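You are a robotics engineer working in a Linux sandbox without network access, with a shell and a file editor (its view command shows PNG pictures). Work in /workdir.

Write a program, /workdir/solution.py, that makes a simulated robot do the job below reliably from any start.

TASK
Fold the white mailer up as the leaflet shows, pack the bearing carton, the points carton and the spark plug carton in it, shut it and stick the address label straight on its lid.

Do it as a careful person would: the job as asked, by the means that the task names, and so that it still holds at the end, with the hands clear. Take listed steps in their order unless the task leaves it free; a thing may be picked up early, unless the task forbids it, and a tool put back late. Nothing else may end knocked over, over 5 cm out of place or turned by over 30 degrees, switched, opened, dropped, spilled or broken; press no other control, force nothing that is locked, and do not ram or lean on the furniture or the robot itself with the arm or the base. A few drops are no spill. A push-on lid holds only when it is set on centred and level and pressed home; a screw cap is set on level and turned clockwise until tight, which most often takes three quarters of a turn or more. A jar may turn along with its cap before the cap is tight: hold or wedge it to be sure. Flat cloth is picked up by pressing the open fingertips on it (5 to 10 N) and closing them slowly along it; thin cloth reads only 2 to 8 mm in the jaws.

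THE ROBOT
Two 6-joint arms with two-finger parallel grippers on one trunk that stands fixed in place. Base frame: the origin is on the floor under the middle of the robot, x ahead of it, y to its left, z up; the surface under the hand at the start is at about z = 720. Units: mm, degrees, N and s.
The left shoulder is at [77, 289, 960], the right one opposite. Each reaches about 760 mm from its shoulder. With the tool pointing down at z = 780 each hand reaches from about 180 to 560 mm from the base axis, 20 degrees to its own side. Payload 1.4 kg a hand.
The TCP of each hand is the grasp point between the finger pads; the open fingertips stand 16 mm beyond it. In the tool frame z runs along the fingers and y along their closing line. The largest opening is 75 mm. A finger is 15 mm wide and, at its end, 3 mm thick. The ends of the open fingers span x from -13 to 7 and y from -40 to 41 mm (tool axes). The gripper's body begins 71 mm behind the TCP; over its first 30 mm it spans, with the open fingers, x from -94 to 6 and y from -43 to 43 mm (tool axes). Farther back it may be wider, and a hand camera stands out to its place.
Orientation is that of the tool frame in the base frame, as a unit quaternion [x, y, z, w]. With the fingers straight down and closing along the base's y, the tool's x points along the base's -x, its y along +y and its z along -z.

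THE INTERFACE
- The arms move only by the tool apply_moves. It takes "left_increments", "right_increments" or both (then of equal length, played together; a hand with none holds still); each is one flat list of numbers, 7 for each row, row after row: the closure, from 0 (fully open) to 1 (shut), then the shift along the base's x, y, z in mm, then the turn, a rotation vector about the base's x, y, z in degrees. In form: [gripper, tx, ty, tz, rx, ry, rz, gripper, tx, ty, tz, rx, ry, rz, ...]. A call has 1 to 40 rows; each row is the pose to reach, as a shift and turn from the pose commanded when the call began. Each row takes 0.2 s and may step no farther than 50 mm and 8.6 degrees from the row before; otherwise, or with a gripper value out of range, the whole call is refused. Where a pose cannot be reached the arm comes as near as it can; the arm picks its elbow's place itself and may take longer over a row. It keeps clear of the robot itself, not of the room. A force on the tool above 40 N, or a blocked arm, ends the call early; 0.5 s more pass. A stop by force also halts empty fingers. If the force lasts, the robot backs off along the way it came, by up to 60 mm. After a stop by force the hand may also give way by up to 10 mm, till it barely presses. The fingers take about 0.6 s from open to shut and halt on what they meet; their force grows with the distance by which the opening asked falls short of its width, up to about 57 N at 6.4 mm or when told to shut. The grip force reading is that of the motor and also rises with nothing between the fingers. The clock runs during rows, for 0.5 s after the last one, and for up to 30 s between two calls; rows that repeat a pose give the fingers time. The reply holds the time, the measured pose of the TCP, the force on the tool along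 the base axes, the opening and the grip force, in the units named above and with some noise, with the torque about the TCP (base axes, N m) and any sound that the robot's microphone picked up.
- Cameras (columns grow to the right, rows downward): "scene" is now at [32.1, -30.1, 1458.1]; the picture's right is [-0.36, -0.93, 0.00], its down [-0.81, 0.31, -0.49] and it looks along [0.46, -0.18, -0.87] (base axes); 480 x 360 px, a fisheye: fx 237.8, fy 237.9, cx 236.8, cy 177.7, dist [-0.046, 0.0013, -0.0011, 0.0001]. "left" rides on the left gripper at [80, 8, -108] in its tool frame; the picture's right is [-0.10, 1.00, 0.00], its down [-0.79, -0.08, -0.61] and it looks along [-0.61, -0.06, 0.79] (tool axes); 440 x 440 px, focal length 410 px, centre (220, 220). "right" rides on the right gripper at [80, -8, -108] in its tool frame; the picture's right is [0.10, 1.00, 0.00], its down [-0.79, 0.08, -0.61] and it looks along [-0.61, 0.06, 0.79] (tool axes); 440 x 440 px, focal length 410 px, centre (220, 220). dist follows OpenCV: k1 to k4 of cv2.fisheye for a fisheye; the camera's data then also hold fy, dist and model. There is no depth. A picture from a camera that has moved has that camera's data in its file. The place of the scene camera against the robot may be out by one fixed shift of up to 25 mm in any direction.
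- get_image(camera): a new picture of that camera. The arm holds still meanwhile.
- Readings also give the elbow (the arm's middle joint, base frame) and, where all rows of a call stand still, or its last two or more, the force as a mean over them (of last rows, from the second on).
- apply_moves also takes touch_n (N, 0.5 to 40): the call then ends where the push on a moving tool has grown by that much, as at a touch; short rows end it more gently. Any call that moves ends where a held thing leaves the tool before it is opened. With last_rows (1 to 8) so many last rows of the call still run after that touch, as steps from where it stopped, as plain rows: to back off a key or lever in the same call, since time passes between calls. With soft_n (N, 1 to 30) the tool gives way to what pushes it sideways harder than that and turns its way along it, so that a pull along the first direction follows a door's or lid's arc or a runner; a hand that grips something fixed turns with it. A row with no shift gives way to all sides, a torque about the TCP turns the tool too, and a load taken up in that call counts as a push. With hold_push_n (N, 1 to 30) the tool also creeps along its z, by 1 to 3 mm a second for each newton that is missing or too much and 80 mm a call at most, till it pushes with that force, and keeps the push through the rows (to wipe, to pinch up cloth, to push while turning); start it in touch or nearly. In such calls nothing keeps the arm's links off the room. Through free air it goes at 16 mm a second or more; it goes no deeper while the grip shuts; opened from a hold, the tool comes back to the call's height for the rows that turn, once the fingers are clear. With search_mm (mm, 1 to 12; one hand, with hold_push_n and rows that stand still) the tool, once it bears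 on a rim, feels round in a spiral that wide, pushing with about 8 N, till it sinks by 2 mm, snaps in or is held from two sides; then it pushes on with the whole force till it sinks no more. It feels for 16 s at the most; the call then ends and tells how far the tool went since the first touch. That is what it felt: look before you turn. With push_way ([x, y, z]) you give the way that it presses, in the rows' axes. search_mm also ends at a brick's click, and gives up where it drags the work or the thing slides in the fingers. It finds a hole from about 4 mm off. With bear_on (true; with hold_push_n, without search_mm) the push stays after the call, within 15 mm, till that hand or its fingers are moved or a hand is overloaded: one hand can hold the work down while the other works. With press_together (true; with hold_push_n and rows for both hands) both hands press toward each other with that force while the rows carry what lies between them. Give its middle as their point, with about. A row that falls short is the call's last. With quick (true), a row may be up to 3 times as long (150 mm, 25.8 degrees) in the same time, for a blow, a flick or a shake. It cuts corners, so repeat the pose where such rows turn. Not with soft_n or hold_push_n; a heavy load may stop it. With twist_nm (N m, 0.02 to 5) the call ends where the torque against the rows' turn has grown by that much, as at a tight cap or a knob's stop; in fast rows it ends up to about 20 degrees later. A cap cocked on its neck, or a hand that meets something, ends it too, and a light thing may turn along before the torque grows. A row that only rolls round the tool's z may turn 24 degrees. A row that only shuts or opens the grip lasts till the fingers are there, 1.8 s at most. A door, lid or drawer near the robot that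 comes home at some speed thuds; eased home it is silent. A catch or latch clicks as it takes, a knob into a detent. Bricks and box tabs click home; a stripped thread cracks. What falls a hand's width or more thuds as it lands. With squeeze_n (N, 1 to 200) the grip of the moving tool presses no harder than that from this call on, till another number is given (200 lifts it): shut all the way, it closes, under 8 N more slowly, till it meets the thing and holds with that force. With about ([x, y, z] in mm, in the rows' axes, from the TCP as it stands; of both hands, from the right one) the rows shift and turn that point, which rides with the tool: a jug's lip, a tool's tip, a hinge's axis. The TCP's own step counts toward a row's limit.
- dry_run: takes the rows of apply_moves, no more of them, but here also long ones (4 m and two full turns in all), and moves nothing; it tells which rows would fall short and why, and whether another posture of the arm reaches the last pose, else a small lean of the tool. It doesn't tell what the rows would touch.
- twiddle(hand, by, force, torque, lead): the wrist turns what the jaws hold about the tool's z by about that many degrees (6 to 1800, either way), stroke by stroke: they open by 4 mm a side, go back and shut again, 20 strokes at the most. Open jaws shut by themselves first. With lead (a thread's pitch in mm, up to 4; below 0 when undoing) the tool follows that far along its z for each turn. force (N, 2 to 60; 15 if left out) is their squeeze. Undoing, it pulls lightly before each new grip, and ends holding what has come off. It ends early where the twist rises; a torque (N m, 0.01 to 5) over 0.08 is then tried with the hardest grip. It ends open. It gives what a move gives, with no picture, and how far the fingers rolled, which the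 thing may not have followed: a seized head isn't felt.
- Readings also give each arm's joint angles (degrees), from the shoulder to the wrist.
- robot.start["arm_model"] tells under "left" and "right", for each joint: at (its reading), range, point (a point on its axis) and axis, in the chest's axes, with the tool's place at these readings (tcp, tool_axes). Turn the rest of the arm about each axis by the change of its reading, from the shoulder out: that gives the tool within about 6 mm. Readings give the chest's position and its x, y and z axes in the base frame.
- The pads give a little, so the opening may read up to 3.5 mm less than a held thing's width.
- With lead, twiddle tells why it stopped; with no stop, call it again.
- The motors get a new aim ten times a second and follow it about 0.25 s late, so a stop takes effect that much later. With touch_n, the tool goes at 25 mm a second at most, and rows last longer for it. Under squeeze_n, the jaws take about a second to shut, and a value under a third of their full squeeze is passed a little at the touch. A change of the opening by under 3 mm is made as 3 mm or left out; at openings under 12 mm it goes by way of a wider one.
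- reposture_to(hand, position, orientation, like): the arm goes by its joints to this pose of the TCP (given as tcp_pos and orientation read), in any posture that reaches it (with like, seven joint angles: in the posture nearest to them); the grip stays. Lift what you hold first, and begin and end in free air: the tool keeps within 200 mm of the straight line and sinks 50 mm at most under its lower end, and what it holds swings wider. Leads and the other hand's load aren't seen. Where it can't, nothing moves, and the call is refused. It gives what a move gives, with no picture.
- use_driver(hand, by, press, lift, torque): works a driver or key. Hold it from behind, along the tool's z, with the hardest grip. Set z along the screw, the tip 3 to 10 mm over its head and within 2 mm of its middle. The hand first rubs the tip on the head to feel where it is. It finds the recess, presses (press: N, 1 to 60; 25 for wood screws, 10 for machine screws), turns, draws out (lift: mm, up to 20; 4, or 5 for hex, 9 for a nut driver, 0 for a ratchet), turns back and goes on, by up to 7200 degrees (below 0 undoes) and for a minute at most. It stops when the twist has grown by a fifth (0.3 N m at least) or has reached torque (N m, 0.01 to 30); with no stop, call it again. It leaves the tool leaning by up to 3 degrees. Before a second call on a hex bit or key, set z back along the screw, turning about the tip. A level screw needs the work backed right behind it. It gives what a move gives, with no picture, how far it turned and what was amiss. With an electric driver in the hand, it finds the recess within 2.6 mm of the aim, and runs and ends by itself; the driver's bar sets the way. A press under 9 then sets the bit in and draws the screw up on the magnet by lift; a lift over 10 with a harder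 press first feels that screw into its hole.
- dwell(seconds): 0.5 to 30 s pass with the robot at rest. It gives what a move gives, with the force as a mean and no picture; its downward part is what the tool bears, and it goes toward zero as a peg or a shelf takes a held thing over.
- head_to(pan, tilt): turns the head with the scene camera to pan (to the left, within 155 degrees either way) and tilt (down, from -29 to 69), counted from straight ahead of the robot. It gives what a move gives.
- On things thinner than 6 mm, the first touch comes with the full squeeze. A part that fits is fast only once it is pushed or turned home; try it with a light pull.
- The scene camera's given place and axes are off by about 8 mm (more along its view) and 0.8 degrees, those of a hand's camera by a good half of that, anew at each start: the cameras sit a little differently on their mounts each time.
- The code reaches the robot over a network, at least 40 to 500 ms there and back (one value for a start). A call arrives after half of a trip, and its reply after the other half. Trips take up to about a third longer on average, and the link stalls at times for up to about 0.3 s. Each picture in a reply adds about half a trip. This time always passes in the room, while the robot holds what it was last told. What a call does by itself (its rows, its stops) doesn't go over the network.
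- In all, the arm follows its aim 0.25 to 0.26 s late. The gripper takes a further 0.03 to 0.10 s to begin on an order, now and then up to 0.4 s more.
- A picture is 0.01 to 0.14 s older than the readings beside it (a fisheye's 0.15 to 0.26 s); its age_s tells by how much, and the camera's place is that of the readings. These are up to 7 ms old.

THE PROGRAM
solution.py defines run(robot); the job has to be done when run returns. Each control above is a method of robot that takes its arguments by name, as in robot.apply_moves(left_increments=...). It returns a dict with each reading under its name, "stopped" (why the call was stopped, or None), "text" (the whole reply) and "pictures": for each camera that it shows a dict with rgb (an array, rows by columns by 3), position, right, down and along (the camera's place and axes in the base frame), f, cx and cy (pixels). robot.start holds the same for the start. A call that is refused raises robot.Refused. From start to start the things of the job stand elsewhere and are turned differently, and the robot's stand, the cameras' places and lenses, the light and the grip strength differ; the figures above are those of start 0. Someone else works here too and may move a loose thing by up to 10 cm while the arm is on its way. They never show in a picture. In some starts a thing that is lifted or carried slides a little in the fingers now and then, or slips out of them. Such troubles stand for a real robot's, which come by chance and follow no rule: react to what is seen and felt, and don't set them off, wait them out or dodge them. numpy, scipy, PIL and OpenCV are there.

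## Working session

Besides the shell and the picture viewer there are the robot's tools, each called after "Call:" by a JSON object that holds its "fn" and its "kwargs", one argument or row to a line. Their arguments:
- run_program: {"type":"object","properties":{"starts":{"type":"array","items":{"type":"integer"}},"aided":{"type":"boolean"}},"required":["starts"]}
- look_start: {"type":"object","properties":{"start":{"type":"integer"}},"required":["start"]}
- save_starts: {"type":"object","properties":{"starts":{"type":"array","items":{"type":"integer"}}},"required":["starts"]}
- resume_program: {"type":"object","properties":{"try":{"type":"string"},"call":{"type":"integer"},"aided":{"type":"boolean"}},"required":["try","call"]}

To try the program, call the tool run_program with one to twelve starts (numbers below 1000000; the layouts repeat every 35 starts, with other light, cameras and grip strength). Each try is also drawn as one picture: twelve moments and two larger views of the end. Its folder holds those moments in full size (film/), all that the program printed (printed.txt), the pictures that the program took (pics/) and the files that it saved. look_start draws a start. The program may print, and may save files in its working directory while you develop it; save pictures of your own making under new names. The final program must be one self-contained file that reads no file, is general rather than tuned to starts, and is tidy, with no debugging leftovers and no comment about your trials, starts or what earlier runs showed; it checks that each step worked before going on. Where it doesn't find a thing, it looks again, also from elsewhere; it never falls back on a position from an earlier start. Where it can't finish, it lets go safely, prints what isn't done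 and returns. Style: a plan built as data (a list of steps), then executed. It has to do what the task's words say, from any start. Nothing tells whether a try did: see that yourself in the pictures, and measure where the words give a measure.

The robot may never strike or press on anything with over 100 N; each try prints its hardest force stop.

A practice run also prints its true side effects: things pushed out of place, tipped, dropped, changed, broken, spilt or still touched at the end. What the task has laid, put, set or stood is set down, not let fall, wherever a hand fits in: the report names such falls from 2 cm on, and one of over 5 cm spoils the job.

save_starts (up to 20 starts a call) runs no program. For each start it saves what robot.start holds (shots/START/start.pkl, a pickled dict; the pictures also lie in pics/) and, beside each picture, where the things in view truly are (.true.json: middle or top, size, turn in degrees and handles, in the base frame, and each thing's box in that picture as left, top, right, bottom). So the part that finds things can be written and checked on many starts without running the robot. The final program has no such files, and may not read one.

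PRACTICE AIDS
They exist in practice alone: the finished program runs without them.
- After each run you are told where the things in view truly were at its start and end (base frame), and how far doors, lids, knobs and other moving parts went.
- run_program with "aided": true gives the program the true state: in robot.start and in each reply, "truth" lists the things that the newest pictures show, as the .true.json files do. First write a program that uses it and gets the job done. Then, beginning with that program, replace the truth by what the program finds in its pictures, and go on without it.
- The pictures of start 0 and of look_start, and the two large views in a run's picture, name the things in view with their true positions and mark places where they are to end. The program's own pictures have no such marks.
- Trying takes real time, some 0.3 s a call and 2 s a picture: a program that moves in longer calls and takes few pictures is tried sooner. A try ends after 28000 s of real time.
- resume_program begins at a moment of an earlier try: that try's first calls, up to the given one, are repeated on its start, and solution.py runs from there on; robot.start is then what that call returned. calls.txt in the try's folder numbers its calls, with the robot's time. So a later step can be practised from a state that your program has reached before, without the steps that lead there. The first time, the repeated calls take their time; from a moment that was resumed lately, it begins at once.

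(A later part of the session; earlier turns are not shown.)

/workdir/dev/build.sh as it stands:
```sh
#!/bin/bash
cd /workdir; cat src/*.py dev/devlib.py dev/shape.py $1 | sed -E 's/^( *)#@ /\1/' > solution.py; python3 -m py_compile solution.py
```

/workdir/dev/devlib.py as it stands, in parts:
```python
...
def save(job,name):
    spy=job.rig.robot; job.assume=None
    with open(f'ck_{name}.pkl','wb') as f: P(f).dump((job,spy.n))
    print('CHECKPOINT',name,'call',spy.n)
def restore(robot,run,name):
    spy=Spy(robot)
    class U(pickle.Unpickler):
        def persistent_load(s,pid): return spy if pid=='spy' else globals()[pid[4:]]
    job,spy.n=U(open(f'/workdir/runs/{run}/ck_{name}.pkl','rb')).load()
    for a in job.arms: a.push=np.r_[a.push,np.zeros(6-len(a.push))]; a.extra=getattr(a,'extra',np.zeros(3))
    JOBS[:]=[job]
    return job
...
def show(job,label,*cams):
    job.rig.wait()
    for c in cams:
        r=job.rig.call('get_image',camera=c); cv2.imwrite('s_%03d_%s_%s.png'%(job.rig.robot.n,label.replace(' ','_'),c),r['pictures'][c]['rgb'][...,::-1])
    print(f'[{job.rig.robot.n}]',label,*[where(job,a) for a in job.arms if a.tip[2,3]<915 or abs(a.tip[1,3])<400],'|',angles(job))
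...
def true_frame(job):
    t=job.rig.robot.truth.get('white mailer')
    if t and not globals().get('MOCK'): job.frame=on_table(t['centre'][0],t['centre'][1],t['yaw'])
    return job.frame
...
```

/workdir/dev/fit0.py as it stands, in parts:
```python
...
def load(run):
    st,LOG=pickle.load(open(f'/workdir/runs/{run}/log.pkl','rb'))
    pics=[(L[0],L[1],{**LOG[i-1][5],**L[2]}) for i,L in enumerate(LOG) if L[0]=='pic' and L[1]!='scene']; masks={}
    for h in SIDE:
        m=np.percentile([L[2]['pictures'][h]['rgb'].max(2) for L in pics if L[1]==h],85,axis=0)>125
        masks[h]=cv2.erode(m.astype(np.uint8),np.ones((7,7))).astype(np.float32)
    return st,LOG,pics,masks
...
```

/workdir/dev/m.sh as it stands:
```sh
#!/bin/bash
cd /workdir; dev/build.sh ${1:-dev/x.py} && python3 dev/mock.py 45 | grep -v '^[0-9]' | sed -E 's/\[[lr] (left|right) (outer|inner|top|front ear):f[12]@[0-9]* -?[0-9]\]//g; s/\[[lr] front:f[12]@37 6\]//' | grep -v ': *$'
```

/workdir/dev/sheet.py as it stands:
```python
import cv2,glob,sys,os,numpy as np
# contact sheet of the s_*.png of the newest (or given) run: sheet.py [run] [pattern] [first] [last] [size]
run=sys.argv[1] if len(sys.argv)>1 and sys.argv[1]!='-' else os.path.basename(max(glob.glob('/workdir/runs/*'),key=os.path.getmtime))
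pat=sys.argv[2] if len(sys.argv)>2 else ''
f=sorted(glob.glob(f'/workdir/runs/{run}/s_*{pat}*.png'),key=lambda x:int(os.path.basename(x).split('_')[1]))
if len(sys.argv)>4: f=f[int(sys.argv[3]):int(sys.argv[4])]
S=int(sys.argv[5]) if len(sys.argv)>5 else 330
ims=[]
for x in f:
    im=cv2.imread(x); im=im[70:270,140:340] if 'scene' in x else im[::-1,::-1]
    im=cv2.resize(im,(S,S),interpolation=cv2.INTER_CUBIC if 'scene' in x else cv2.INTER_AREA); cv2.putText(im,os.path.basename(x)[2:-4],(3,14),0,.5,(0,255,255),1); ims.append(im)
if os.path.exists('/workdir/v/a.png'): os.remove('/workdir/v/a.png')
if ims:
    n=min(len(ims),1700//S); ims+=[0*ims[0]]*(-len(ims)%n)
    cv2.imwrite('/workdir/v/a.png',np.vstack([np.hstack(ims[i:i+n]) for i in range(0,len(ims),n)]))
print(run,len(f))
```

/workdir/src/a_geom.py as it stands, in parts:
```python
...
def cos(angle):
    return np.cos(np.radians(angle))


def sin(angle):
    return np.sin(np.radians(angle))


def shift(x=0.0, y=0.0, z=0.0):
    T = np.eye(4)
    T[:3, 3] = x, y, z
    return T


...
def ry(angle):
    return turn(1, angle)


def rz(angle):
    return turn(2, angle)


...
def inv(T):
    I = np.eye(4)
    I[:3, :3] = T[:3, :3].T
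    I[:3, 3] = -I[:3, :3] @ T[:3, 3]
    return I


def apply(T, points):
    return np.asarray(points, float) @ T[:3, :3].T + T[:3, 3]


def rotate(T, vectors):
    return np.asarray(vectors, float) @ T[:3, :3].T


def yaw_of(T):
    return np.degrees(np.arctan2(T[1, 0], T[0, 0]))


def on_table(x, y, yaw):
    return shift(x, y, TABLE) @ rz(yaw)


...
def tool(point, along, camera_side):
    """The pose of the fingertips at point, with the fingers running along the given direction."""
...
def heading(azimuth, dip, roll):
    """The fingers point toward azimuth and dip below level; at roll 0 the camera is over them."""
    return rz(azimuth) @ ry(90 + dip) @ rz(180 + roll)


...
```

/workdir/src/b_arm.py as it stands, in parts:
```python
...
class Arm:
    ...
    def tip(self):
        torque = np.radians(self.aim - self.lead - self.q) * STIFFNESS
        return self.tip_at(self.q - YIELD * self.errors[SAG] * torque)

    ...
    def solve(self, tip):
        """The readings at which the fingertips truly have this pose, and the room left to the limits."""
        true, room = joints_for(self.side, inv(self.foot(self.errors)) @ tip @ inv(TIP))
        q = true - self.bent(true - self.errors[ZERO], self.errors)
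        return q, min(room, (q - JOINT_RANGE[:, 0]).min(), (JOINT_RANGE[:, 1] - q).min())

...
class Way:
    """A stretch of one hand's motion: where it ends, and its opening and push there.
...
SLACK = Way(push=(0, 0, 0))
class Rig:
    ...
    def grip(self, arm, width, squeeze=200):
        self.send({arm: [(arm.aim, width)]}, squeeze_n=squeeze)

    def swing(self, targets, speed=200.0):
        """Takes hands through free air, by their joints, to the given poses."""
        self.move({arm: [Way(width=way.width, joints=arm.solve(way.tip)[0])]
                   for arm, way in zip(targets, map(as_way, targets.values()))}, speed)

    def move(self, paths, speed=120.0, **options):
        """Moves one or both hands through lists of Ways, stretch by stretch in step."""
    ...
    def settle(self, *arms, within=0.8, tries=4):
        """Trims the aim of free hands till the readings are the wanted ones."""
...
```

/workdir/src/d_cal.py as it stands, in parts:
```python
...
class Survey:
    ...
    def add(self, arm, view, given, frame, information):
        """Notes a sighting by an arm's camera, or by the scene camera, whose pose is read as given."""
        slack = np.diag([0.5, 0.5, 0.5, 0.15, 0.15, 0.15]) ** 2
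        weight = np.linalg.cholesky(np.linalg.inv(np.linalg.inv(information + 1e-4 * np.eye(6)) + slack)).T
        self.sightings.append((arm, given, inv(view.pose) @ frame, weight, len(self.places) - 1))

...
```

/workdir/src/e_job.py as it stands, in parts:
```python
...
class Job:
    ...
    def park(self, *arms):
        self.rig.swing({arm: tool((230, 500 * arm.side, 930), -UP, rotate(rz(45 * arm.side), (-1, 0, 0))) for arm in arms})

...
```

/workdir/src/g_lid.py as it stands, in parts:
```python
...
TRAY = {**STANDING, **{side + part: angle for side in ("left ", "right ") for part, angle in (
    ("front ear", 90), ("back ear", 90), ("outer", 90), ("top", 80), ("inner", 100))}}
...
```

```bash
cd /workdir; head -20 runs/066_start18/printed.txt | cut -c1-130; python3 dev/sheet.py 066_start18 '' 0 10
```

```text
[933] start l [-212.6  -30.1  169.3] F[ 0.2  0.6 -0.7] w40 r [226.9 -54.6 168.4] F[-0.3 -1.2  0. ] w24 | LbE=90 LinW=101 Llidwing=
[945] before r [ 21.8  68.7 221.6] F[-0.4  0.5 -0.5] w59 g0 bW=89 Llidwing=103 lid=-5 Rlidwing=103 tuck=58  [434,35,721] -86
[947] t58 r [ 19.3  69.1 206.6] F[-0.9  2.7  1.2] w59 g0 bW=90 Llidwing=103 lid=-3 Rlidwing=103 tuck=64  [434,35,721] -86
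[949] t60 r [ 20.1  54.6 206.3] F[-0.6  3.2  0.9] w59 g0 bW=90 Llidwing=103 lid=0 Rlidwing=103 tuck=64  [434,35,721] -86
[952] t62 r [ 20.5  42.6 202.7] F[-1.1  2.9  1.2] w59 g0 bW=91 Llidwing=103 lid=5 Rlidwing=103 tuck=65  [434,35,721] -86
[954] t66 r [ 20.4  32.1 195.9] F[-0.7  2.5  2.2] w59 g0 bW=91 Llidwing=103 lid=9 Rlidwing=103 tuck=72  [434,35,721] -86
[956] t71 r [ 20.6  24.8 188.9] F[-0.8  2.8  2.7] w59 g0 bW=91 fW=90 Llidwing=103 lid=11 Rlidwing=103 tuck=80  [434,35,721] -86
[958] t77 r [ 20.4  26.  184.7] F[ 0.4 -1.6  1.8] w59 g0 bW=91 fW=90 Llidwing=103 lid=11 Rlidwing=103 tuck=83  [434,35,721] -86
[960] t83 r [ 21.9  22.5 175.9] F[ 0.6 -2.3  2.5] w59 g0 bW=91 fW=90 Llidwing=103 lid=14 Rlidwing=103 tuck=89  [434,35,721] -86
[962] t89 r [ 22.2  20.1 168.8] F[ 0.9 -2.3  2.9] w56 g0 bW=91 fW=90 Llidwing=103 lid=15 Rlidwing=103 tuck=95  [434,35,721] -86
[964] t95 r [ 22.4  17.4 162.1] F[ 0.8 -3.3  3.5] w53 g0 bW=91 fW=90 Llidwing=103 lid=16 Rlidwing=103 tuck=100  [434,35,721] -86
[966] t101 r [ 22.4  19.5 158.8] F[ 1.4 -4.1  3.7] w53 g1 bW=91 fW=90 Llidwing=103 lid=16 Rlidwing=103 tuck=106  [434,35,721] -86
[968] t107 r [ 22.1  22.5 154.5] F[ 1.4 -4.   4.3] w50 g1 bW=91 fW=90 Llidwing=103 lid=16 Rlidwing=103 tuck=115  [434,35,721] -86
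[971] t113 r [ 21.9  20.7 152.8] F[ 2.2 -4.8  4.9] w47 g2 bW=91 fW=90 Llidwing=103 lid=16 Rlidwing=103 tuck=115  [434,35,721] -86
[974] t113 r [ 21.8  20.8 153. ] F[ 2.3 -4.9  4.9] w47 g2 bW=91 fW=90 Llidwing=103 lid=16 Rlidwing=103 tuck=115  [434,35,721] -86
[978] squeezed r [ 19.9  19.5 151.8] F[ 1.7 -4.2  5.6] w37 g11 bW=91 fW=90 Llidwing=103 lid=18 Rlidwing=103 tuck=116  [441,36,721]
[980] a18 r [ 17.4  10.6 148.6] F[-0.3  1.9  6.7] w37 g11 bW=91 fW=90 Llidwing=103 lid=22 Rlidwing=103 tuck=115  [441,36,721] -89
[982] a23 r [ 17.    3.1 143.6] F[-0.7  1.4  6.2] w37 g10 bW=91 fW=90 Llidwing=103 lid=26 Rlidwing=103 tuck=115  [441,36,721] -89
[984] a28 r [ 18.2  -2.6 138.5] F[-0.7  0.7  5.6] w37 g10 bW=91 fW=90 Llidwing=103 lid=31 Rlidwing=103 tuck=115  [441,36,721] -89
[986] a32 r [ 18.5  -8.9 132.7] F[-1.   0.3  4.5] w37 g10 bW=91 fW=90 Llidwing=103 lid=36 Rlidwing=103 tuck=115  [441,36,721] -89
066_start18 10
```

```bash
cd /workdir; python3 - <<'E'
import json,glob
for f in ['shots/18/pics/000_scene.true.json']+glob.glob('shots/18/*.json')+glob.glob('shots/18/pics/*right*.true.json'):
    try: d=json.load(open(f))
    except Exception as e: print(f,e); continue
    print(f,[k for k in d])
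    for t in d['things']:
        if 'label' in t['name'] or 'leaf' in t['name']: print(t)
E
cat > dev/x.py <<'E'
def run(robot):
    job=restore(robot,'066_start18','shut')
    rig,L,R=job.rig,job.left,job.right; job.park(L,R); show(job,'start','scene'); true_frame(job)
    for t in rig.robot.truth.values():
        if 'label' in t['name']: print(t)
    F=shift(598,-321,795)@rz(-72+90)
    for i,T in enumerate((shift(-90,0,20)@heading(0,10,0),shift(-70,0,40)@heading(0,50,0),shift(-60,60,-20)@heading(-45,5,0),shift(-90,0,-40)@heading(0,0,90))):
        T=F@T; print(R.solve(T))
        if R.solve(T)[1]>2: rig.swing({R:T}); show(job,'label%d'%i,'right')
    job.park(R)
E
dev/m.sh
```

```text
shots/18/pics/000_scene.true.json ['time_s', 'things']
{'name': 'address label', 'centre': [598.0, -321.0, 795.0], 'size': [60.0, 90.0, 0.0], 'yaw': -72.0, 'tilt': 0, 'foot_top_z': [794.0, 796.0], 'box': [329, 100, 351, 123]}
shots/18/pics/000_right.true.json ['time_s', 'things']
{'name': 'address label', 'centre': [598.0, -321.0, 795.0], 'size': [60.0, 90.0, 0.0], 'yaw': -72.0, 'tilt': 0, 'foot_top_z': [794.0, 796.0]}
-- start
(array([ -20.1,   66.2,  138.5, -104.3,   53.9,  176.9]), np.float64(-58.885556265002464))
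(array([-14.1,  24.2, 129.3, -11.9,  71.5, 158.3]), np.float64(-40.338264437652356))
(array([  21.3,   80.1,  124.1, -108.7,  139. , -169.3]), np.float64(-55.859124586191285))
(array([ -11.7,   83.6,  132. , -127.7,   61.6,  -85.2]), np.float64(-39.73424157395574))
```

```bash
cd /workdir; cat > dev/x.py <<'E'
def run(robot):
    job=restore(robot,'066_start18','shut')
    rig,L,R=job.rig,job.left,job.right; job.park(L,R); show(job,'start','scene'); true_frame(job)
    for t in rig.robot.truth.values():
        if 'label' in t['name']: print(t)
    F=shift(598,-321,795)@rz(-72+90)
    for i,T in enumerate((shift(-50,0,50)@heading(0,85,180),shift(-70,0,30)@heading(0,58,180),shift(-90,0,5)@heading(0,40,180),shift(-60,40,15)@heading(-30,40,110))):
        T=F@T; print(R.solve(T))
        if R.solve(T)[1]>2: rig.swing({R:T}); show(job,'label%d'%i,'right')
    job.park(R)
E
dev/m.sh
```

```text
-- start
(array([ -1.7,  63. ,  34.7,  74.3,  90.2, -16. ]), np.float64(9.240010790772772))
-- label0
(array([ -7. ,  30.7, 100.5,  16.1,  78.5, -17.7]), np.float64(69.00152432299555))
-- label1
(array([-12.2,  25.8, 127.5, -22.2,  68.7, -16.5]), np.float64(46.927611907304424))
-- label2
(array([ 12.6,  28.3, 128.2, -27.2, 109.8, -49.4]), np.float64(46.28248435411598))
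-- label3
```

Call:
{"fn": "resume_program", "kwargs": {
  "try": "066_start18",
  "call": 1031,
  "aided": true
}}

```text
start 18: the program ran to its end; ended at 1808 s after 16 calls; force stops 0; side effects: none; picture: runs/067_start18/film.png
truly, at the start (base frame, mm): white mailer middle [434.0, 31.0, 721.0], turned -88.0 degrees; bearing carton middle [612.0, 225.0, 729.0], turned 66.0 degrees; white mailer inside top [438.0, 31.0, 723.0], turned -88.0 degrees; points carton middle [446.0, -271.0, 730.0], turned -70.0 degrees; spark plug carton middle [565.0, 334.0, 732.0], turned -166.0 degrees; address label middle [598.0, -321.0, 795.0], turned -72.0 degrees; white mailer right front ear middle [347.0, -100.0, 721.0], turned to -0.0 degrees (shut 90.0, open 0.0); white mailer front wall middle [342.0, 28.0, 721.0], turned to 0.0 degrees (shut 90.0, open 0.0); white mailer right outer wall middle [438.0, -103.0, 721.0], turned to 0.0 degrees (shut 90.0, open 0.0); white mailer right wall top middle [439.0, -137.0, 721.0], turned to 0.0 degrees (shut 90.0, open 0.0); white mailer right inner wall middle [440.0, -171.0, 721.0], turned to 0.0 degrees (shut 90.0, open 0.0); white mailer left front ear middle [339.0, 155.0, 721.0], turned to -0.0 degrees (shut 90.0, open 0.0); white mailer right back ear middle [529.0, -94.0, 721.0], turned to 0.0 degrees (shut 90.0, open 0.0); white mailer left inner wall middle [428.0, 232.0, 721.0], turned to 0.0 degrees (shut 90.0, open 0.0); white mailer back wall middle [526.0, 33.0, 721.0], turned to -0.0 degrees (shut 90.0, open 0.0); white mailer left outer wall middle [430.0, 164.0, 721.0], turned to 0.0 degrees (shut 90.0, open 0.0)
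truly, at the end (base frame, mm): white mailer middle [460.0, 34.0, 721.0], turned -87.0 degrees; bearing carton middle [454.0, 75.0, 732.0], turned 5.0 degrees; white mailer inside top [464.0, 34.0, 723.0], turned -87.0 degrees; points carton middle [475.0, 17.0, 733.0], turned 3.0 degrees; spark plug carton middle [468.0, -22.0, 735.0], turned -176.0 degrees; address label middle [598.0, -321.0, 795.0], turned -72.0 degrees
truly, parts that move: white mailer right front ear turns from 90 (shut) to 0 (open) degrees: -0 at the start, -0 to 89.6 on the way, 89.6 at the end; white mailer front wall turns from 90 (shut) to 0 (open) degrees: 0 at the start, 0 to 90.2 on the way, 89.5 at the end; white mailer right outer wall turns from 90 (shut) to 0 (open) degrees: 0 at the start, 0 to 89.6 on the way, 89.6 at the end; white mailer right wall top turns from 90 (shut) to 0 (open) degrees: 0 at the start, 0 to 80.1 on the way, 80.1 at the end; white mailer right inner wall turns from 90 (shut) to 0 (open) degrees: 0 at the start, 0 to 99.1 on the way, 99.1 at the end; white mailer left front ear turns from 90 (shut) to 0 (open) degrees: -0 at the start, -0 to -0 on the way, -0 at the end; white mailer right back ear turns from 90 (shut) to 0 (open) degrees: 0 at the start, 0 to 89.6 on the way, 89.6 at the end; white mailer left inner wall turns from 90 (shut) to 0 (open) degrees: 0 at the start, 0 to 100.8 on the way, 100.8 at the end
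[1034] start |  | [460, 34, 721] yaw -87 tilt 0
{'name': 'address label', 'centre': [598.0, -321.0, 795.0], 'size': [60.0, 90.0, 0.0], 'yaw': -72.0, 'tilt': 0, 'foot_top_z': [794.0, 796.0]}
(array([ -1.7,  63. ,  34.7,  74.3,  90.2, -16. ]), np.float64(9.240010790772772))
[1037] label0 r [373.3  70.7 125.7] F[-0.5 -4.1 -0.6] w66 | bW=91 fW=90 lid=92 RbE=90 RfE=90 RinW=99 Rlidwing=103 RWtop=80 tuck=88 | [460, 34, 721] yaw -87 tilt 0
(array([ -7. ,  30.7, 100.5,  16.1,  78.5, -17.7]), np.float64(69.00152432299555))
[1040] label1 r [380.2  48.2 101.1] F[ 0.3  2.7 -0.2] w66 | bW=91 fW=90 lid=92 RbE=90 RfE=90 RinW=99 Rlidwing=103 RWtop=80 tuck=88 | [460, 34, 721] yaw -87 tilt 0
(array([-12.2,  25.8, 127.5, -22.2,  68.7, -16.5]), np.float64(46.927611907304424))
[1043] label2 r [384.8  27.1  75.6] F[ 0.2  1.7 -0.8] w66 | bW=91 fW=90 lid=92 RbE=90 RfE=90 RinW=99 Rlidwing=103 RWtop=80 tuck=88 | [460, 34, 721] yaw -87 tilt 0
(array([ 12.6,  28.3, 128.2, -27.2, 109.8, -49.4]), np.float64(46.28248435411598))
[1046] label3 r [339.   46.9  87.1] F[ 0.2 -0.   1.2] w66 | bW=91 lid=92 RbE=90 RfE=90 RinW=99 Rlidwing=103 RoutW=90 RWtop=80 tuck=88 | [460, 34, 721] yaw -87 tilt 0
```

```bash
cd /workdir; python3 dev/sheet.py - '' 0 10 440
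```

```text
067_start18 5
```

View /workdir/v/a.png

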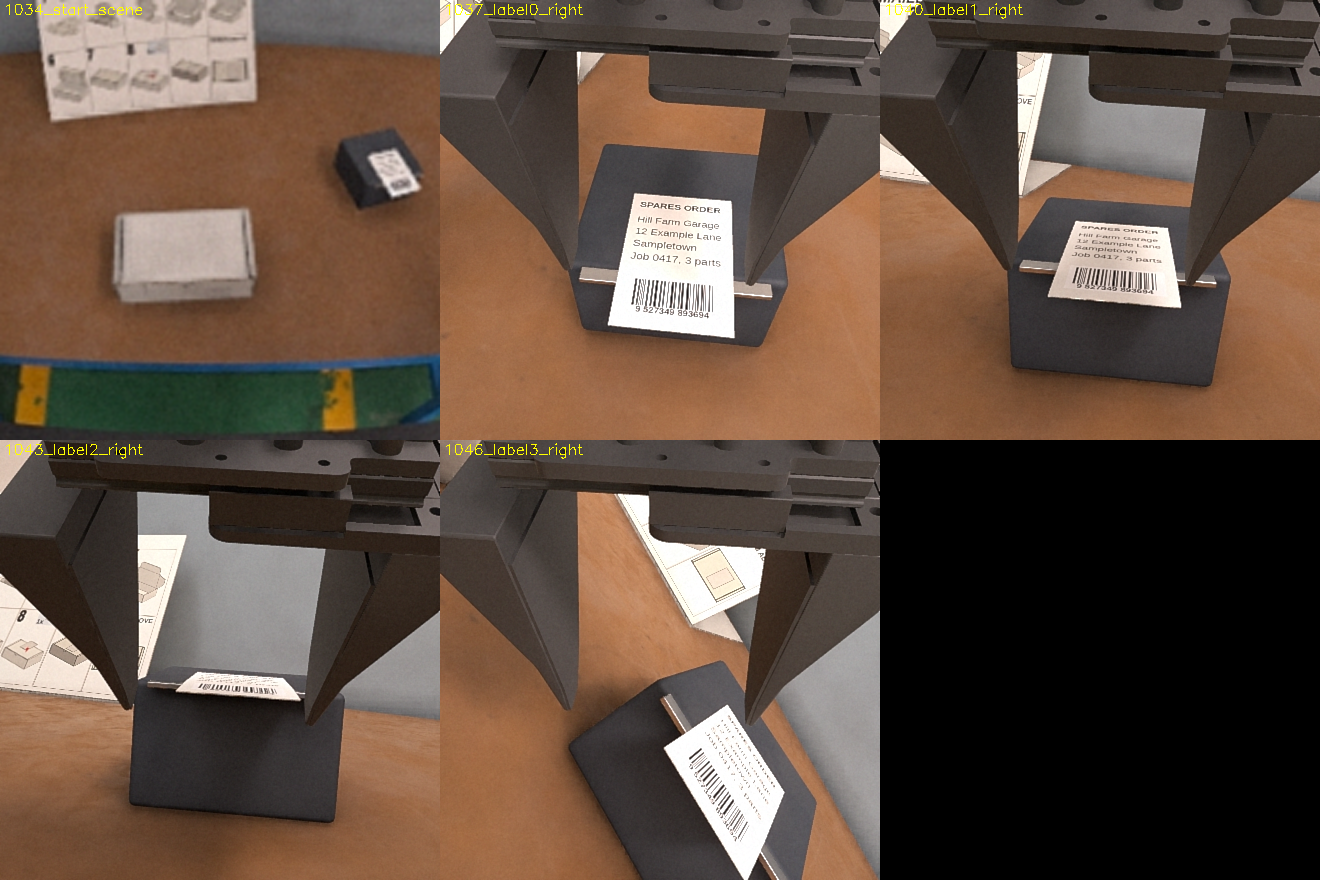

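```bash
cd /workdir; cat > dev/x.py <<'E'
def lab(job,s,*cams):
    show(job,s,*cams); t=job.rig.robot.truth.get('address label'); print('    ',t and {k:t[k] for k in ('centre','yaw','tilt','foot_top_z')}, job.right.force, job.right.opening, job.right.tip[:3,3])
def run(robot):
    job=restore(robot,'066_start18','shut')
    rig,L,R=job.rig,job.left,job.right; job.park(L,R); show(job,'start','scene'); true_frame(job)
    job.assume={**TRAY,'lid':90,'tuck':90,'left wing':103,'right wing':103}
    F=shift(598,-321,795)@rz(-72+90)@shift(-45)
    slant=15
    G=lambda dip,d=14:shift(d)@ry(dip)@tool((0,0,0),(cos(slant),sin(slant),0),(0,-1,0))
    rig.swing({R:Way(F@shift(-60,0,40)@G(30),26),L:shift(520,-150,880)@heading(-70,55,180)}); rig.move({R:[F@shift(-30,0,0)@G(30)]}); rig.settle(R); rig.move({R:[F@G(30)]},40); rig.settle(R)
    lab(job,'before','left','right')
    rig.grip(R,0,200); lab(job,'pinched','left','right')
    for k,(x,z,dip) in enumerate(((3,12,34),(8,25,40),(16,38,45),(20,52,45),(15,70,45),(0,90,40))):
        rig.move({R:[F@shift(x,0,z)@G(dip)]},40); lab(job,'peel%d'%k,'left')
    rig.move({R:[F@shift(-40,0,90)@G(28)]},40); lab(job,'free','left','right','scene')
    save(job,'label')
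E
dev/m.sh
```

```text
-- start
  m2 line 1400: [l AIMROOM@[ 41.  75.  12.  64.  75. -27.] 0] [l ROOM 9] [r ROOM 3]
  m3 line 1400: [l AIMROOM@[ 41.  75.  12.  64.  75. -27.] 0] [l ROOM 9] [r ROOM 4]
  m4 line 1400: [l AIMROOM@[ 41.  75.  12.  64.  75. -27.] 0] [l ROOM 9] [r ROOM 6]
-- before
     None [ 0.1  0.7 -1.3] 26.0 [ 568.5 -330.6  795. ]
-- pinched
     None [ 0.1  0.7 -1.3] 0 [ 568.5 -330.6  795. ]
  m5 line 1404: [l AIMROOM@[ 41.  75.  12.  64.  75. -27.] 0] [l ROOM 9] [r ROOM 7]
-- peel0
     None [ 0.1  0.7 -1.3] 0.0 [ 571.3 -329.6  807. ]
  m6 line 1404: [l AIMROOM@[ 41.  75.  12.  64.  75. -27.] 0] [l ROOM 9] [r ROOM 5]
-- peel1
     None [ 0.1  0.7 -1.3] 0.0 [ 576.1 -328.1  819.9]
  m7 line 1404: [l AIMROOM@[ 41.  75.  12.  64.  75. -27.] 0] [l ROOM 9] [r ROOM 5]
-- peel2
     None [ 0.1  0.7 -1.3] 0.0 [ 583.7 -325.6  832.9]
  m8 line 1404: [l AIMROOM@[ 41.  75.  12.  64.  75. -27.] 0] [l ROOM 9] [r ROOM 5]
-- peel3
     None [ 0.1  0.7 -1.3] 0.0 [ 587.5 -324.4  846.9]
  m9 line 1404: [l AIMROOM@[ 41.  75.  12.  64.  75. -27.] 0] [l ROOM 9] [r ROOM 5]
-- peel4
     None [ 0.1  0.7 -1.3] 0.0 [ 582.7 -325.9  864.9]
  m10 line 1404: [l AIMROOM@[ 41.  75.  12.  64.  75. -27.] 0] [l ROOM 9] [r ROOM 5]
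-- peel5
     None [ 0.1  0.7 -1.3] 0.0 [ 568.5 -330.6  884.9]
  m11 line 1405: [l AIMROOM@[ 41.  75.  12.  64.  75. -27.] 0] [l ROOM 9] [r ROOM 5]
-- free
     None [ 0.1  0.7 -1.3] 0.0 [ 530.4 -342.9  884.9]
```

```bash
cd /workdir; sed -i 's/L:shift(520,-150,880)@heading(-70,55,180)/L:shift(480,-130,870)@heading(-65,42,180)/; s/slant=15/slant=5/' dev/x.py; dev/m.sh | grep line
```

```text
  m2 line 1400: [r ROOM 10]
```

Call:
{"fn": "resume_program", "kwargs": {
  "try": "066_start18",
  "call": 1031,
  "aided": true
}}

```text
start 18: the program ran to its end; ended at 1837 s after 52 calls; force stops 0; side effects: pk label is still touched; picture: runs/068_start18/film.png
truly, at the start (base frame, mm): white mailer middle [434.0, 31.0, 721.0], turned -88.0 degrees; bearing carton middle [612.0, 225.0, 729.0], turned 66.0 degrees; white mailer inside top [438.0, 31.0, 723.0], turned -88.0 degrees; points carton middle [446.0, -271.0, 730.0], turned -70.0 degrees; spark plug carton middle [565.0, 334.0, 732.0], turned -166.0 degrees; address label middle [598.0, -321.0, 795.0], turned -72.0 degrees; white mailer right front ear middle [347.0, -100.0, 721.0], turned to -0.0 degrees (shut 90.0, open 0.0); white mailer front wall middle [342.0, 28.0, 721.0], turned to 0.0 degrees (shut 90.0, open 0.0); white mailer right outer wall middle [438.0, -103.0, 721.0], turned to 0.0 degrees (shut 90.0, open 0.0); white mailer right wall top middle [439.0, -137.0, 721.0], turned to 0.0 degrees (shut 90.0, open 0.0); white mailer right inner wall middle [440.0, -171.0, 721.0], turned to 0.0 degrees (shut 90.0, open 0.0); white mailer left front ear middle [339.0, 155.0, 721.0], turned to -0.0 degrees (shut 90.0, open 0.0); white mailer right back ear middle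 [529.0, -94.0, 721.0], turned to 0.0 degrees (shut 90.0, open 0.0); white mailer left inner wall middle [428.0, 232.0, 721.0], turned to 0.0 degrees (shut 90.0, open 0.0); white mailer back wall middle [526.0, 33.0, 721.0], turned to -0.0 degrees (shut 90.0, open 0.0); white mailer left outer wall middle [430.0, 164.0, 721.0], turned to 0.0 degrees (shut 90.0, open 0.0)
truly, at the end (base frame, mm): address label middle [554.0, -334.0, 865.0], turned -72.0 degrees; white mailer right wall top middle [466.0, -66.0, 783.0], turned to 80.1 degrees (shut 90.0, open 0.0); label feeder middle [635.0, -309.0, 757.0], turned -72.0 degrees; white mailer lid middle [461.0, 34.0, 780.0], turned to 91.5 degrees (shut 90.0, open 0.0); white mailer front wall middle [398.0, 30.0, 752.0], turned to 89.5 degrees (shut 90.0, open 0.0); white mailer left wall top middle [454.0, 134.0, 783.0], turned to 78.4 degrees (shut 90.0, open 0.0)
truly, parts that move: white mailer right front ear turns from 90 (shut) to 0 (open) degrees: -0 at the start, -0 to -0 on the way, -0 at the end; white mailer front wall turns from 90 (shut) to 0 (open) degrees: 0 at the start, 0 to 89.5 on the way, 89.5 at the end; white mailer right outer wall turns from 90 (shut) to 0 (open) degrees: 0 at the start, 0 to 89.6 on the way, 89.6 at the end; white mailer right wall top turns from 90 (shut) to 0 (open) degrees: 0 at the start, 0 to 80.1 on the way, 80.1 at the end; white mailer right inner wall turns from 90 (shut) to 0 (open) degrees: 0 at the start, 0 to 99.1 on the way, 99.1 at the end; white mailer left front ear turns from 90 (shut) to 0 (open) degrees: -0 at the start, -0 to -0 on the way, -0 at the end; white mailer right back ear turns from 90 (shut) to 0 (open) degrees: 0 at the start, 0 to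 0 on the way, 0 at the end; white mailer left inner wall turns from 90 (shut) to 0 (open) degrees: 0 at the start, 0 to 100.8 on the way, 100.8 at the end
034] start | 
[1056] before l [169.4  33.1 149.2] F[-1.9 -1.9 -0.1] w40 r [374.5 108.5  74.7] F[-0.3  0.2 -0.8] w28 | fW=90 LWtop=78 lid=92 RWtop=80
     {'centre': [598.0, -321.0, 795.0], 'yaw': -72.0, 'tilt': 0, 'foot_top_z': [794.0, 796.0]} [ 0.2  0.3 -0.8] 27.5 [ 568.4 -331.   794.7]
[1060] pinched l [170.   33.1 149.5] F[-1.9 -1.7  0.3] w40 r [373.4 111.9  85.3] F[-0.  -2.1 -0.1] w0 | fW=90 LWtop=78 lid=92 RWtop=80
     {'centre': [602.0, -321.0, 804.0], 'yaw': -71.0, 'tilt': 7, 'foot_top_z': [795.0, 814.0]} [-2.1 -0.1 -0.1] 0.3 [ 571.7 -329.7  805.3]
[1063] peel0 l [170.2  33.3 149.2] F[-1.8 -1.6  0.2] w40 r [372.5 112.3  87.3] F[-0.3  0.3 -1.7] w0 | fW=90 LWtop=78 lid=92 RWtop=80
     {'centre': [603.0, -321.0, 806.0], 'yaw': -71.0, 'tilt': 10, 'foot_top_z': [795.0, 817.0]} [ 0.2  0.4 -1.7] 0.3 [ 572.  -328.8  807.3]
[1066] peel1 l [170.2  33.3 149.2] F[-1.6 -1.5  0.1] w40 r [372.7 114.2  98.1] F[ 0.3 -0.  -1.6] w0 | fW=90 LWtop=78 lid=92 RWtop=80
     {'centre': [605.0, -321.0, 813.0], 'yaw': -72.0, 'tilt': 22, 'foot_top_z': [795.0, 831.0]} [-0.  -0.3 -1.6] 0.3 [ 574.  -328.8  818.1]
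[1069] peel2 l [170.6  33.7 150. ] F[-1.4 -1.6  0.1] w40 r [369.5 122.8 109.4] F[ 0.3 -0.5 -1.3] w0 | fW=90 LWtop=78 lid=92 RWtop=80
     {'centre': [612.0, -317.0, 820.0], 'yaw': -71.0, 'tilt': 32, 'foot_top_z': [795.0, 844.0]} [-0.5 -0.3 -1.3] 0.3 [ 582.2 -325.1  829.4]
[1072] peel3 l [170.6  33.7 150. ] F[-1.4 -1.2  0.2] w40 r [369.  127.4 123.9] F[ 0.1 -0.2 -1.1] w0 | fW=90 LWtop=78 lid=92 RWtop=80
     {'centre': [612.0, -319.0, 828.0], 'yaw': -72.0, 'tilt': 46, 'foot_top_z': [796.0, 860.0]} [-0.2 -0.1 -1.1] 0.3 [ 586.9 -324.2  843.9]
[1075] peel4 l [170.5  33.6 148.9] F[-1.5 -1.5  0.2] w40 r [371.5 123.2 144.4] F[-0.1  0.2 -1.3] w0 | fW=90 LWtop=78 lid=92 RWtop=80
     {'centre': [605.0, -319.0, 846.0], 'yaw': -72.0, 'tilt': 50, 'foot_top_z': [811.0, 880.0]} [ 0.2  0.1 -1.3] 0.3 [ 582.8 -327.   864.4]
[1078] peel5 l [170.9  34.  149.7] F[-1.2 -1.5  0.1] w40 r [373.1 106.3 162.3] F[ 0.1  2.  -0.5] w0 | fW=90 LWtop=78 lid=92 RWtop=80
     {'centre': [590.0, -322.0, 865.0], 'yaw': -72.0, 'tilt': 47, 'foot_top_z': [832.0, 897.0]} [ 2.   0.  -0.5] 0.3 [ 566.1 -329.8  882.3]
[1083] free l [170.9  34.  149.7] F[-1.4 -1.   0.2] w40 r [383.2  67.5 160.4] F[ 0.3  1.6 -1. ] w0 | fW=90 LWtop=78 lid=92 RWtop=80
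     {'centre': [554.0, -334.0, 865.0], 'yaw': -72.0, 'tilt': 36, 'foot_top_z': [839.0, 891.0]} [ 1.6 -0.2 -1. ] 0.3 [ 528.1 -342.6  880.4]
CHECKPOINT label call 1083
```

```bash
cd /workdir; python3 dev/sheet.py - '' 1 16 330
```

```text
068_start18 13
```

View /workdir/v/a.png

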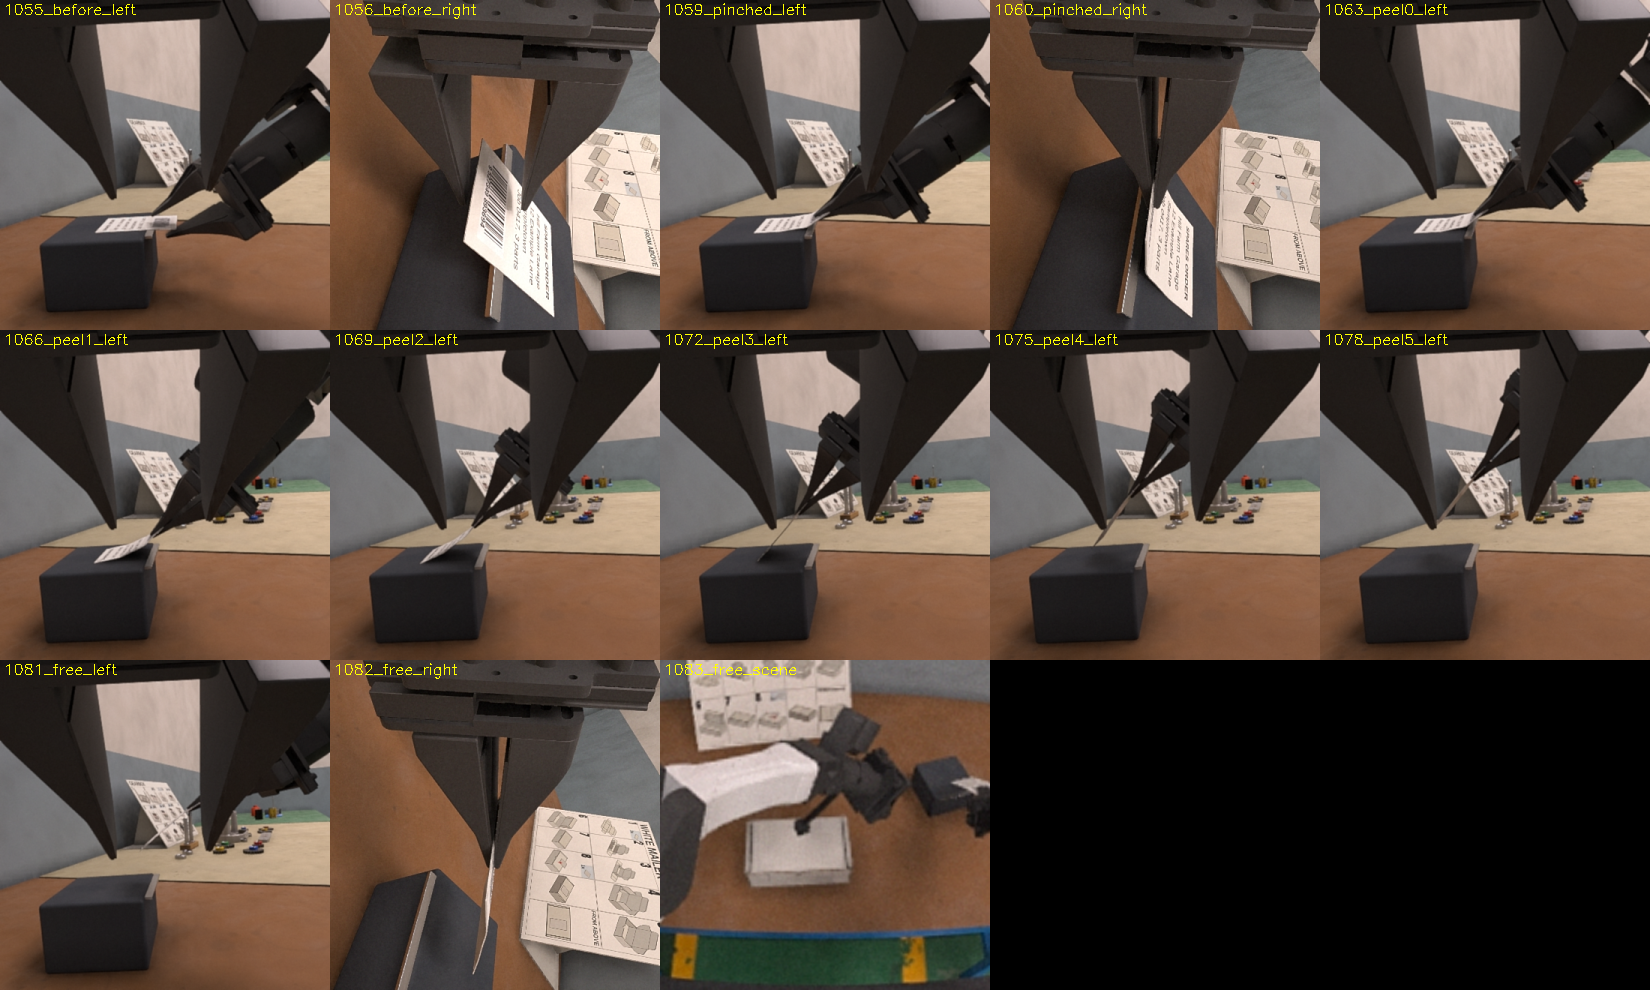

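```bash
cd /workdir; cat > dev/x.py <<'E'
def lab(job,s,*cams):
    show(job,s,*cams); t=job.rig.robot.truth.get('address label'); print('    ',t and (apply(inv(job.frame),t['centre']),t['yaw']-yaw_of(job.frame),t['tilt'],t['foot_top_z']))
def run(robot):
    job=restore(robot,'068_start18','label')
    rig,L,R=job.rig,job.left,job.right; job.frame=on_table(460,34,-87)
    job.assume={**TRAY,'lid':90,'tuck':90,'left wing':103,'right wing':103}; TOUCH.add('lid')
    F=job.frame@shift(17,45,61.5)@rz(90)
    slant=5; free=62
    G=lambda dip:ry(dip)@tool((0,0,0),(cos(slant),sin(slant),0),(0,-1,0))
    P=lambda a,h=0:F@shift(-free*cos(a),0,free*sin(a)+h)@G(28)
    job.swing(L,shift(-110,10,85)@heading(0,45,180))
    rig.move({R:[P(38,60),P(38,8)]}); rig.settle(R); lab(job,'above','left','right')
    for a in (38,30,20,10,5):
        rig.move({R:[P(a)]},30); rig.settle(R); lab(job,'a%d'%a,'left')
    press=lambda x,y,h=0:shift(x,y,61.5+h)@heading(0,58,180)
    job.move(L,Way(press(17,22,20),0),press(17,22,6)); rig.settle(L); job.move(L,press(17,22),Way(push=(0,0,-7)),speed=30); lab(job,'pressed','left','right')
    rig.grip(R,6); lab(job,'open','left','right')
    rig.move({R:[shift(*rotate(job.frame,(0,-15,0)))@P(5)]},20); lab(job,'out1','left','right')
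    rig.move({R:[shift(*rotate(job.frame,(0,-45,0)))@P(5)]},20); lab(job,'out2','left','right')
    job.move(L,SLACK,press(17,22,25),shift(-110,10,85)@heading(0,45,180)); lab(job,'off','left','right')
    save(job,'stuck')
E
dev/m.sh | grep line
```

```text
  m2 line 1402: cmd 31 plate/plate
  m3 line 1404: cmd 32 plate/plate
  m4 line 1404: cmd 37 plate/plate
  m5 line 1404: cmd 44 plate/plate
  m7 line 1404: [r front:f1@42 5] [r tuck:f1@38 5]
  m8 line 1406: [r front:f1@42 5] [r tuck:f1@38 5]
  m9 line 1406: cmd 38 plate/plate [r front:f1@42 5] [r tuck:f1@38 5]
  m10 line 1408: cmd 45 plate/plate [r front:f1@26 3] [r tuck:f1@22 3]
  m11 line 1409: [r front:f1@1 -1] [r tuck:f1@-1 -1] [r DECK 0]
  m12 line 1410: [r front:f1@-1 0] [r tuck:f1@-0 3] [r DECK 0]
```

```bash
cd /workdir; sed -i 's/shift(-110,10,85)@heading(0,45,180)/shift(-120,35,85)@heading(-12,45,180)/g; s/(0,-15,0)/(0,-15,5)/; s/(0,-45,0)/(0,-35,15)/; s/shift(x,y,61.5+h)@heading(0,58,180)/shift(x,y,61.5+h)@heading(-15,58,180)/' dev/x.py; dev/m.sh | grep line; grep -n 'cmd' dev/*.py | head
```

```text
  m7 line 1404: [r front:f1@42 5] [r tuck:f1@38 5]
  m8 line 1406: cmd 43 plate/plate [r front:f1@42 5] [r tuck:f1@38 5]
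  m9 line 1406: cmd 33 plate/plate [r front:f1@42 5] [r tuck:f1@38 5]
  m10 line 1408: cmd 39 plate/plate [r front:f1@35 4] [r tuck:f1@35 4]
dev/mock.py:56:    t=' '.join(['cmd %.0f %s'%gc]*int(gc[0]<CMD)+['true %.0f %s'%gw]*int(gw[0]<20)+['[%s%s %.0f]'%(k,'@'+v[1] if v[1] else '',v[0]) for k,v in notes.items()])
dev/x0.py:7:    cmd={h:(np.array(st[h+'_tcp_pos']),Rot.from_quat(st[h+'_orientation']).as_matrix()) for h in ('left','right')}
dev/x0.py:9:        p0,R0=cmd[h]; d=np.array(p)-p0; rv=np.degrees(Rot.from_matrix(R@R0.T).as_rotvec())
dev/x0.py:14:        cmd[h]=(np.array(p,float),R)
dev/x1.py:5:    cmd={h:(np.array(st[h+'_tcp_pos']),Rot.from_quat(st[h+'_orientation']).as_matrix()) for h in ('left','right')}
dev/x1.py:8:        p0,R0=cmd[h]; d=np.array(p)-p0; rv=np.degrees(Rot.from_matrix(R@R0.T).as_rotvec())
dev/x1.py:13:        cmd[h]=(np.array(p,float),R)
dev/x2.py:6:    cmd={h:(np.array(st[h+'_tcp_pos']),Rot.from_quat(st[h+'_orientation']).as_matrix()) for h in SIDE}
dev/x2.py:7:    qc={h:ik(h,*cmd[h])[0] for h in SIDE}
dev/x2.py:9:        p0,R0_=cmd[h]; q0=qc[h]
```

Call:
{"fn": "resume_program", "kwargs": {
  "try": "068_start18",
  "call": 1083,
  "aided": true
}}

```text
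start 18: the program ran to its end; ended at 1936 s after 92 calls; force stops 0; side effects: none; picture: runs/069_start18/film.png
truly, at the start (base frame, mm): white mailer middle [434.0, 31.0, 721.0], turned -88.0 degrees; bearing carton middle [612.0, 225.0, 729.0], turned 66.0 degrees; white mailer inside top [438.0, 31.0, 723.0], turned -88.0 degrees; points carton middle [446.0, -271.0, 730.0], turned -70.0 degrees; spark plug carton middle [565.0, 334.0, 732.0], turned -166.0 degrees; address label middle [598.0, -321.0, 795.0], turned -72.0 degrees; white mailer right front ear middle [347.0, -100.0, 721.0], turned to -0.0 degrees (shut 90.0, open 0.0); white mailer front wall middle [342.0, 28.0, 721.0], turned to 0.0 degrees (shut 90.0, open 0.0); white mailer right outer wall middle [438.0, -103.0, 721.0], turned to 0.0 degrees (shut 90.0, open 0.0); white mailer right wall top middle [439.0, -137.0, 721.0], turned to 0.0 degrees (shut 90.0, open 0.0); white mailer right inner wall middle [440.0, -171.0, 721.0], turned to 0.0 degrees (shut 90.0, open 0.0); white mailer left front ear middle [339.0, 155.0, 721.0], turned to -0.0 degrees (shut 90.0, open 0.0); white mailer right back ear middle [529.0, -94.0, 721.0], turned to 0.0 degrees (shut 90.0, open 0.0); white mailer left inner wall middle [428.0, 232.0, 721.0], turned to 0.0 degrees (shut 90.0, open 0.0); white mailer back wall middle [526.0, 33.0, 721.0], turned to -0.0 degrees (shut 90.0, open 0.0); white mailer left outer wall middle [430.0, 164.0, 721.0], turned to 0.0 degrees (shut 90.0, open 0.0)
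truly, at the end (base frame, mm): white mailer middle [459.0, 35.0, 721.0], turned -87.0 degrees; address label middle [472.0, 18.0, 782.0], turned -86.0 degrees; white mailer front wall middle [398.0, 32.0, 752.0], turned to 89.5 degrees (shut 90.0, open 0.0); white mailer tuck flap middle [401.0, 32.0, 751.0], turned to 88.2 degrees (shut 90.0, open 0.0); white mailer left wall top middle [454.0, 135.0, 783.0], turned to 78.4 degrees (shut 90.0, open 0.0); white mailer lid middle [460.0, 35.0, 780.0], turned to 91.4 degrees (shut 90.0, open 0.0); white mailer left outer wall middle [454.0, 139.0, 752.0], turned to 89.7 degrees (shut 90.0, open 0.0); white mailer left inner wall middle [455.0, 132.0, 754.0], turned to 100.8 degrees (shut 90.0, open 0.0); white mailer right wall top middle [464.0, -65.0, 783.0], turned to 80.2 degrees (shut 90.0, open 0.0); white mailer right inner wall middle [464.0, -61.0, 754.0], turned to 99.1 degrees (shut 90.0, open 0.0); white mailer right outer wall middle [464.0, -68.0, 752.0], turned to 89.6 degrees (shut 90.0, open 0.0); white mailer back wall middle [520.0, 38.0, 752.0], turned to 90.8 degrees (shut 90.0, open 0.0); label feeder middle [635.0, -309.0, 757.0], turned -72.0 degrees; leaflet middle [911.0, 121.0, 853.0], turned -83.0 degrees
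truly, parts that move: white mailer right front ear turns from 90 (shut) to 0 (open) degrees: -0 at the start, -0 to -0 on the way, -0 at the end; white mailer front wall turns from 90 (shut) to 0 (open) degrees: 0 at the start, 0 to 89.5 on the way, 89.5 at the end; white mailer right outer wall turns from 90 (shut) to 0 (open) degrees: 0 at the start, 0 to 89.6 on the way, 89.6 at the end; white mailer right wall top turns from 90 (shut) to 0 (open) degrees: 0 at the start, 0 to 80.2 on the way, 80.2 at the end; white mailer right inner wall turns from 90 (shut) to 0 (open) degrees: 0 at the start, 0 to 99.1 on the way, 99.1 at the end; white mailer left front ear turns from 90 (shut) to 0 (open) degrees: -0 at the start, -0 to -0 on the way, -0 at the end; white mailer right back ear turns from 90 (shut) to 0 (open) degrees: 0 at the start, 0 to 0 on the way, 0 at the end; white mailer left inner wall turns from 90 (shut) to 0 (open) degrees: 0 at the start, 0 to 100.8 on the way, 100.8 at the end
ck=88 | [460, 34, 721] yaw -87 tilt 0
     (array([16.1, 20.2, 86. ]), np.float64(1.0), 30, [784.0, 829.0])
[1117] a30 l [-123.    34.1   80.5] F[ 0.2 -0.5  0.4] w40 r [16.3 -8.7 92.2] F[-0.4  0.1 -1.1] w0 | bW=91 fW=90 LinW=101 LoutW=90 LWtop=78 lid=91 RinW=99 RoutW=90 RWtop=80 tuck=88 | [460, 34, 721] yaw -87 tilt 0
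     (array([17. , 18.1, 82. ]), np.float64(1.0), 23, [784.0, 820.0])
[1125] a20 l [-122.7   34.1   80.8] F[-0.1 -0.7  0.6] w40 r [ 17.2 -13.3  82.7] F[ 1.7 -0.8  1.2] w0 | bW=91 fW=90 LinW=101 LoutW=90 LWtop=78 lid=91 RinW=99 RoutW=90 RWtop=80 tuck=88 | [460, 34, 721] yaw -87 tilt 0
     (array([16.8, 15.1, 78. ]), np.float64(1.0), 17, [784.0, 812.0])
[1135] a10 l [-122.9   32.7   79.6] F[ 0.1 -0.5  0.2] w40 r [ 17.8 -16.   71.7] F[ 1.7 -0.5 -0.6] w0 | bW=91 fW=90 LinW=101 LoutW=90 LWtop=78 lid=91 RinW=99 RoutW=90 RWtop=80 tuck=88 | [460, 34, 721] yaw -87 tilt 0
     (array([18.7, 13. , 72. ]), np.float64(1.0), 1, [783.0, 800.0])
[1146] a5 l [-122.9   32.4   78.8] F[ 0.1 -0.4  0.4] w40 r [ 15.8 -16.6  67.7] F[0.3 0.5 1.9] w0 | bW=91 fW=90 LinW=101 LoutW=90 LWtop=78 lid=92 RinW=99 RoutW=90 RWtop=80 tuck=88 | [460, 35, 721] yaw -87 tilt 0
     (array([17.7, 13.1, 69. ]), np.float64(0.0), 2, [782.0, 796.0])
[1159] pressed l [17.8 22.7 66.4] F[-0.3 -0.9 11.8] w0 r [ 14.9 -16.9  67.7] F[-1.1  1.2  1.6] w0 | bW=91 fW=90 LinW=101 LWtop=78 lid=91 RinW=99 RoutW=90 RWtop=80 tuck=88
     (array([16.7, 13.1, 69. ]), np.float64(1.0), 2, [781.0, 796.0])
[1163] open l [18.1 22.5 66.5] F[-0.6 -0.6 12.2] w0 r [ 15.5 -16.1  68.4] F[-0.3  1.   1.1] w6 | bW=91 fW=90 LinW=101 LWtop=78 lid=91 RinW=99 RoutW=90 RWtop=80 tuck=88
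     (array([16.7, 12.1, 68. ]), np.float64(1.0), 2, [781.0, 794.0])
[1167] out1 l [18.1 22.5 66.5] F[-0.6 -0.7 12.2] w0 r [ 17.2 -32.   69. ] F[-1.3  1.5 -1.4] w7 | bW=91 fW=90 LinW=101 LWtop=78 lid=91 RinW=99 RoutW=90 RWtop=80 tuck=88
     (array([16.6, 11.1, 64. ]), np.float64(1.0), 2, [782.0, 786.0])
[1171] out2 l [18.1 22.5 66.5] F[-0.5 -0.7 12.3] w0 r [ 17.3 -53.6  79. ] F[-0.9  1.2 -1.5] w7 | bW=91 fW=90 LinW=101 LWtop=78 lid=91 RinW=99 RoutW=90 RWtop=80 tuck=88
     (array([16.6, 11.1, 62. ]), np.float64(1.0), 2, [780.0, 784.0])
[1175] off l [-124.8   37.6   84.7] F[ 0.1 -3.   0.6] w0 r [ 17.  -54.4  79.2] F[-0.8  1.2 -1.3] w7 | bW=91 fW=90 LinW=101 LoutW=90 LWtop=78 lid=91 RinW=99 RoutW=90 RWtop=80 tuck=88 | [459, 35, 721] yaw -87 tilt 0
     (array([16.6, 11.1, 62. ]), np.float64(1.0), 2, [780.0, 784.0])
CHECKPOINT stuck call 1175
```

```bash
cd /workdir; python3 dev/sheet.py - '' 0 20 330
```

```text
069_start18 17
```

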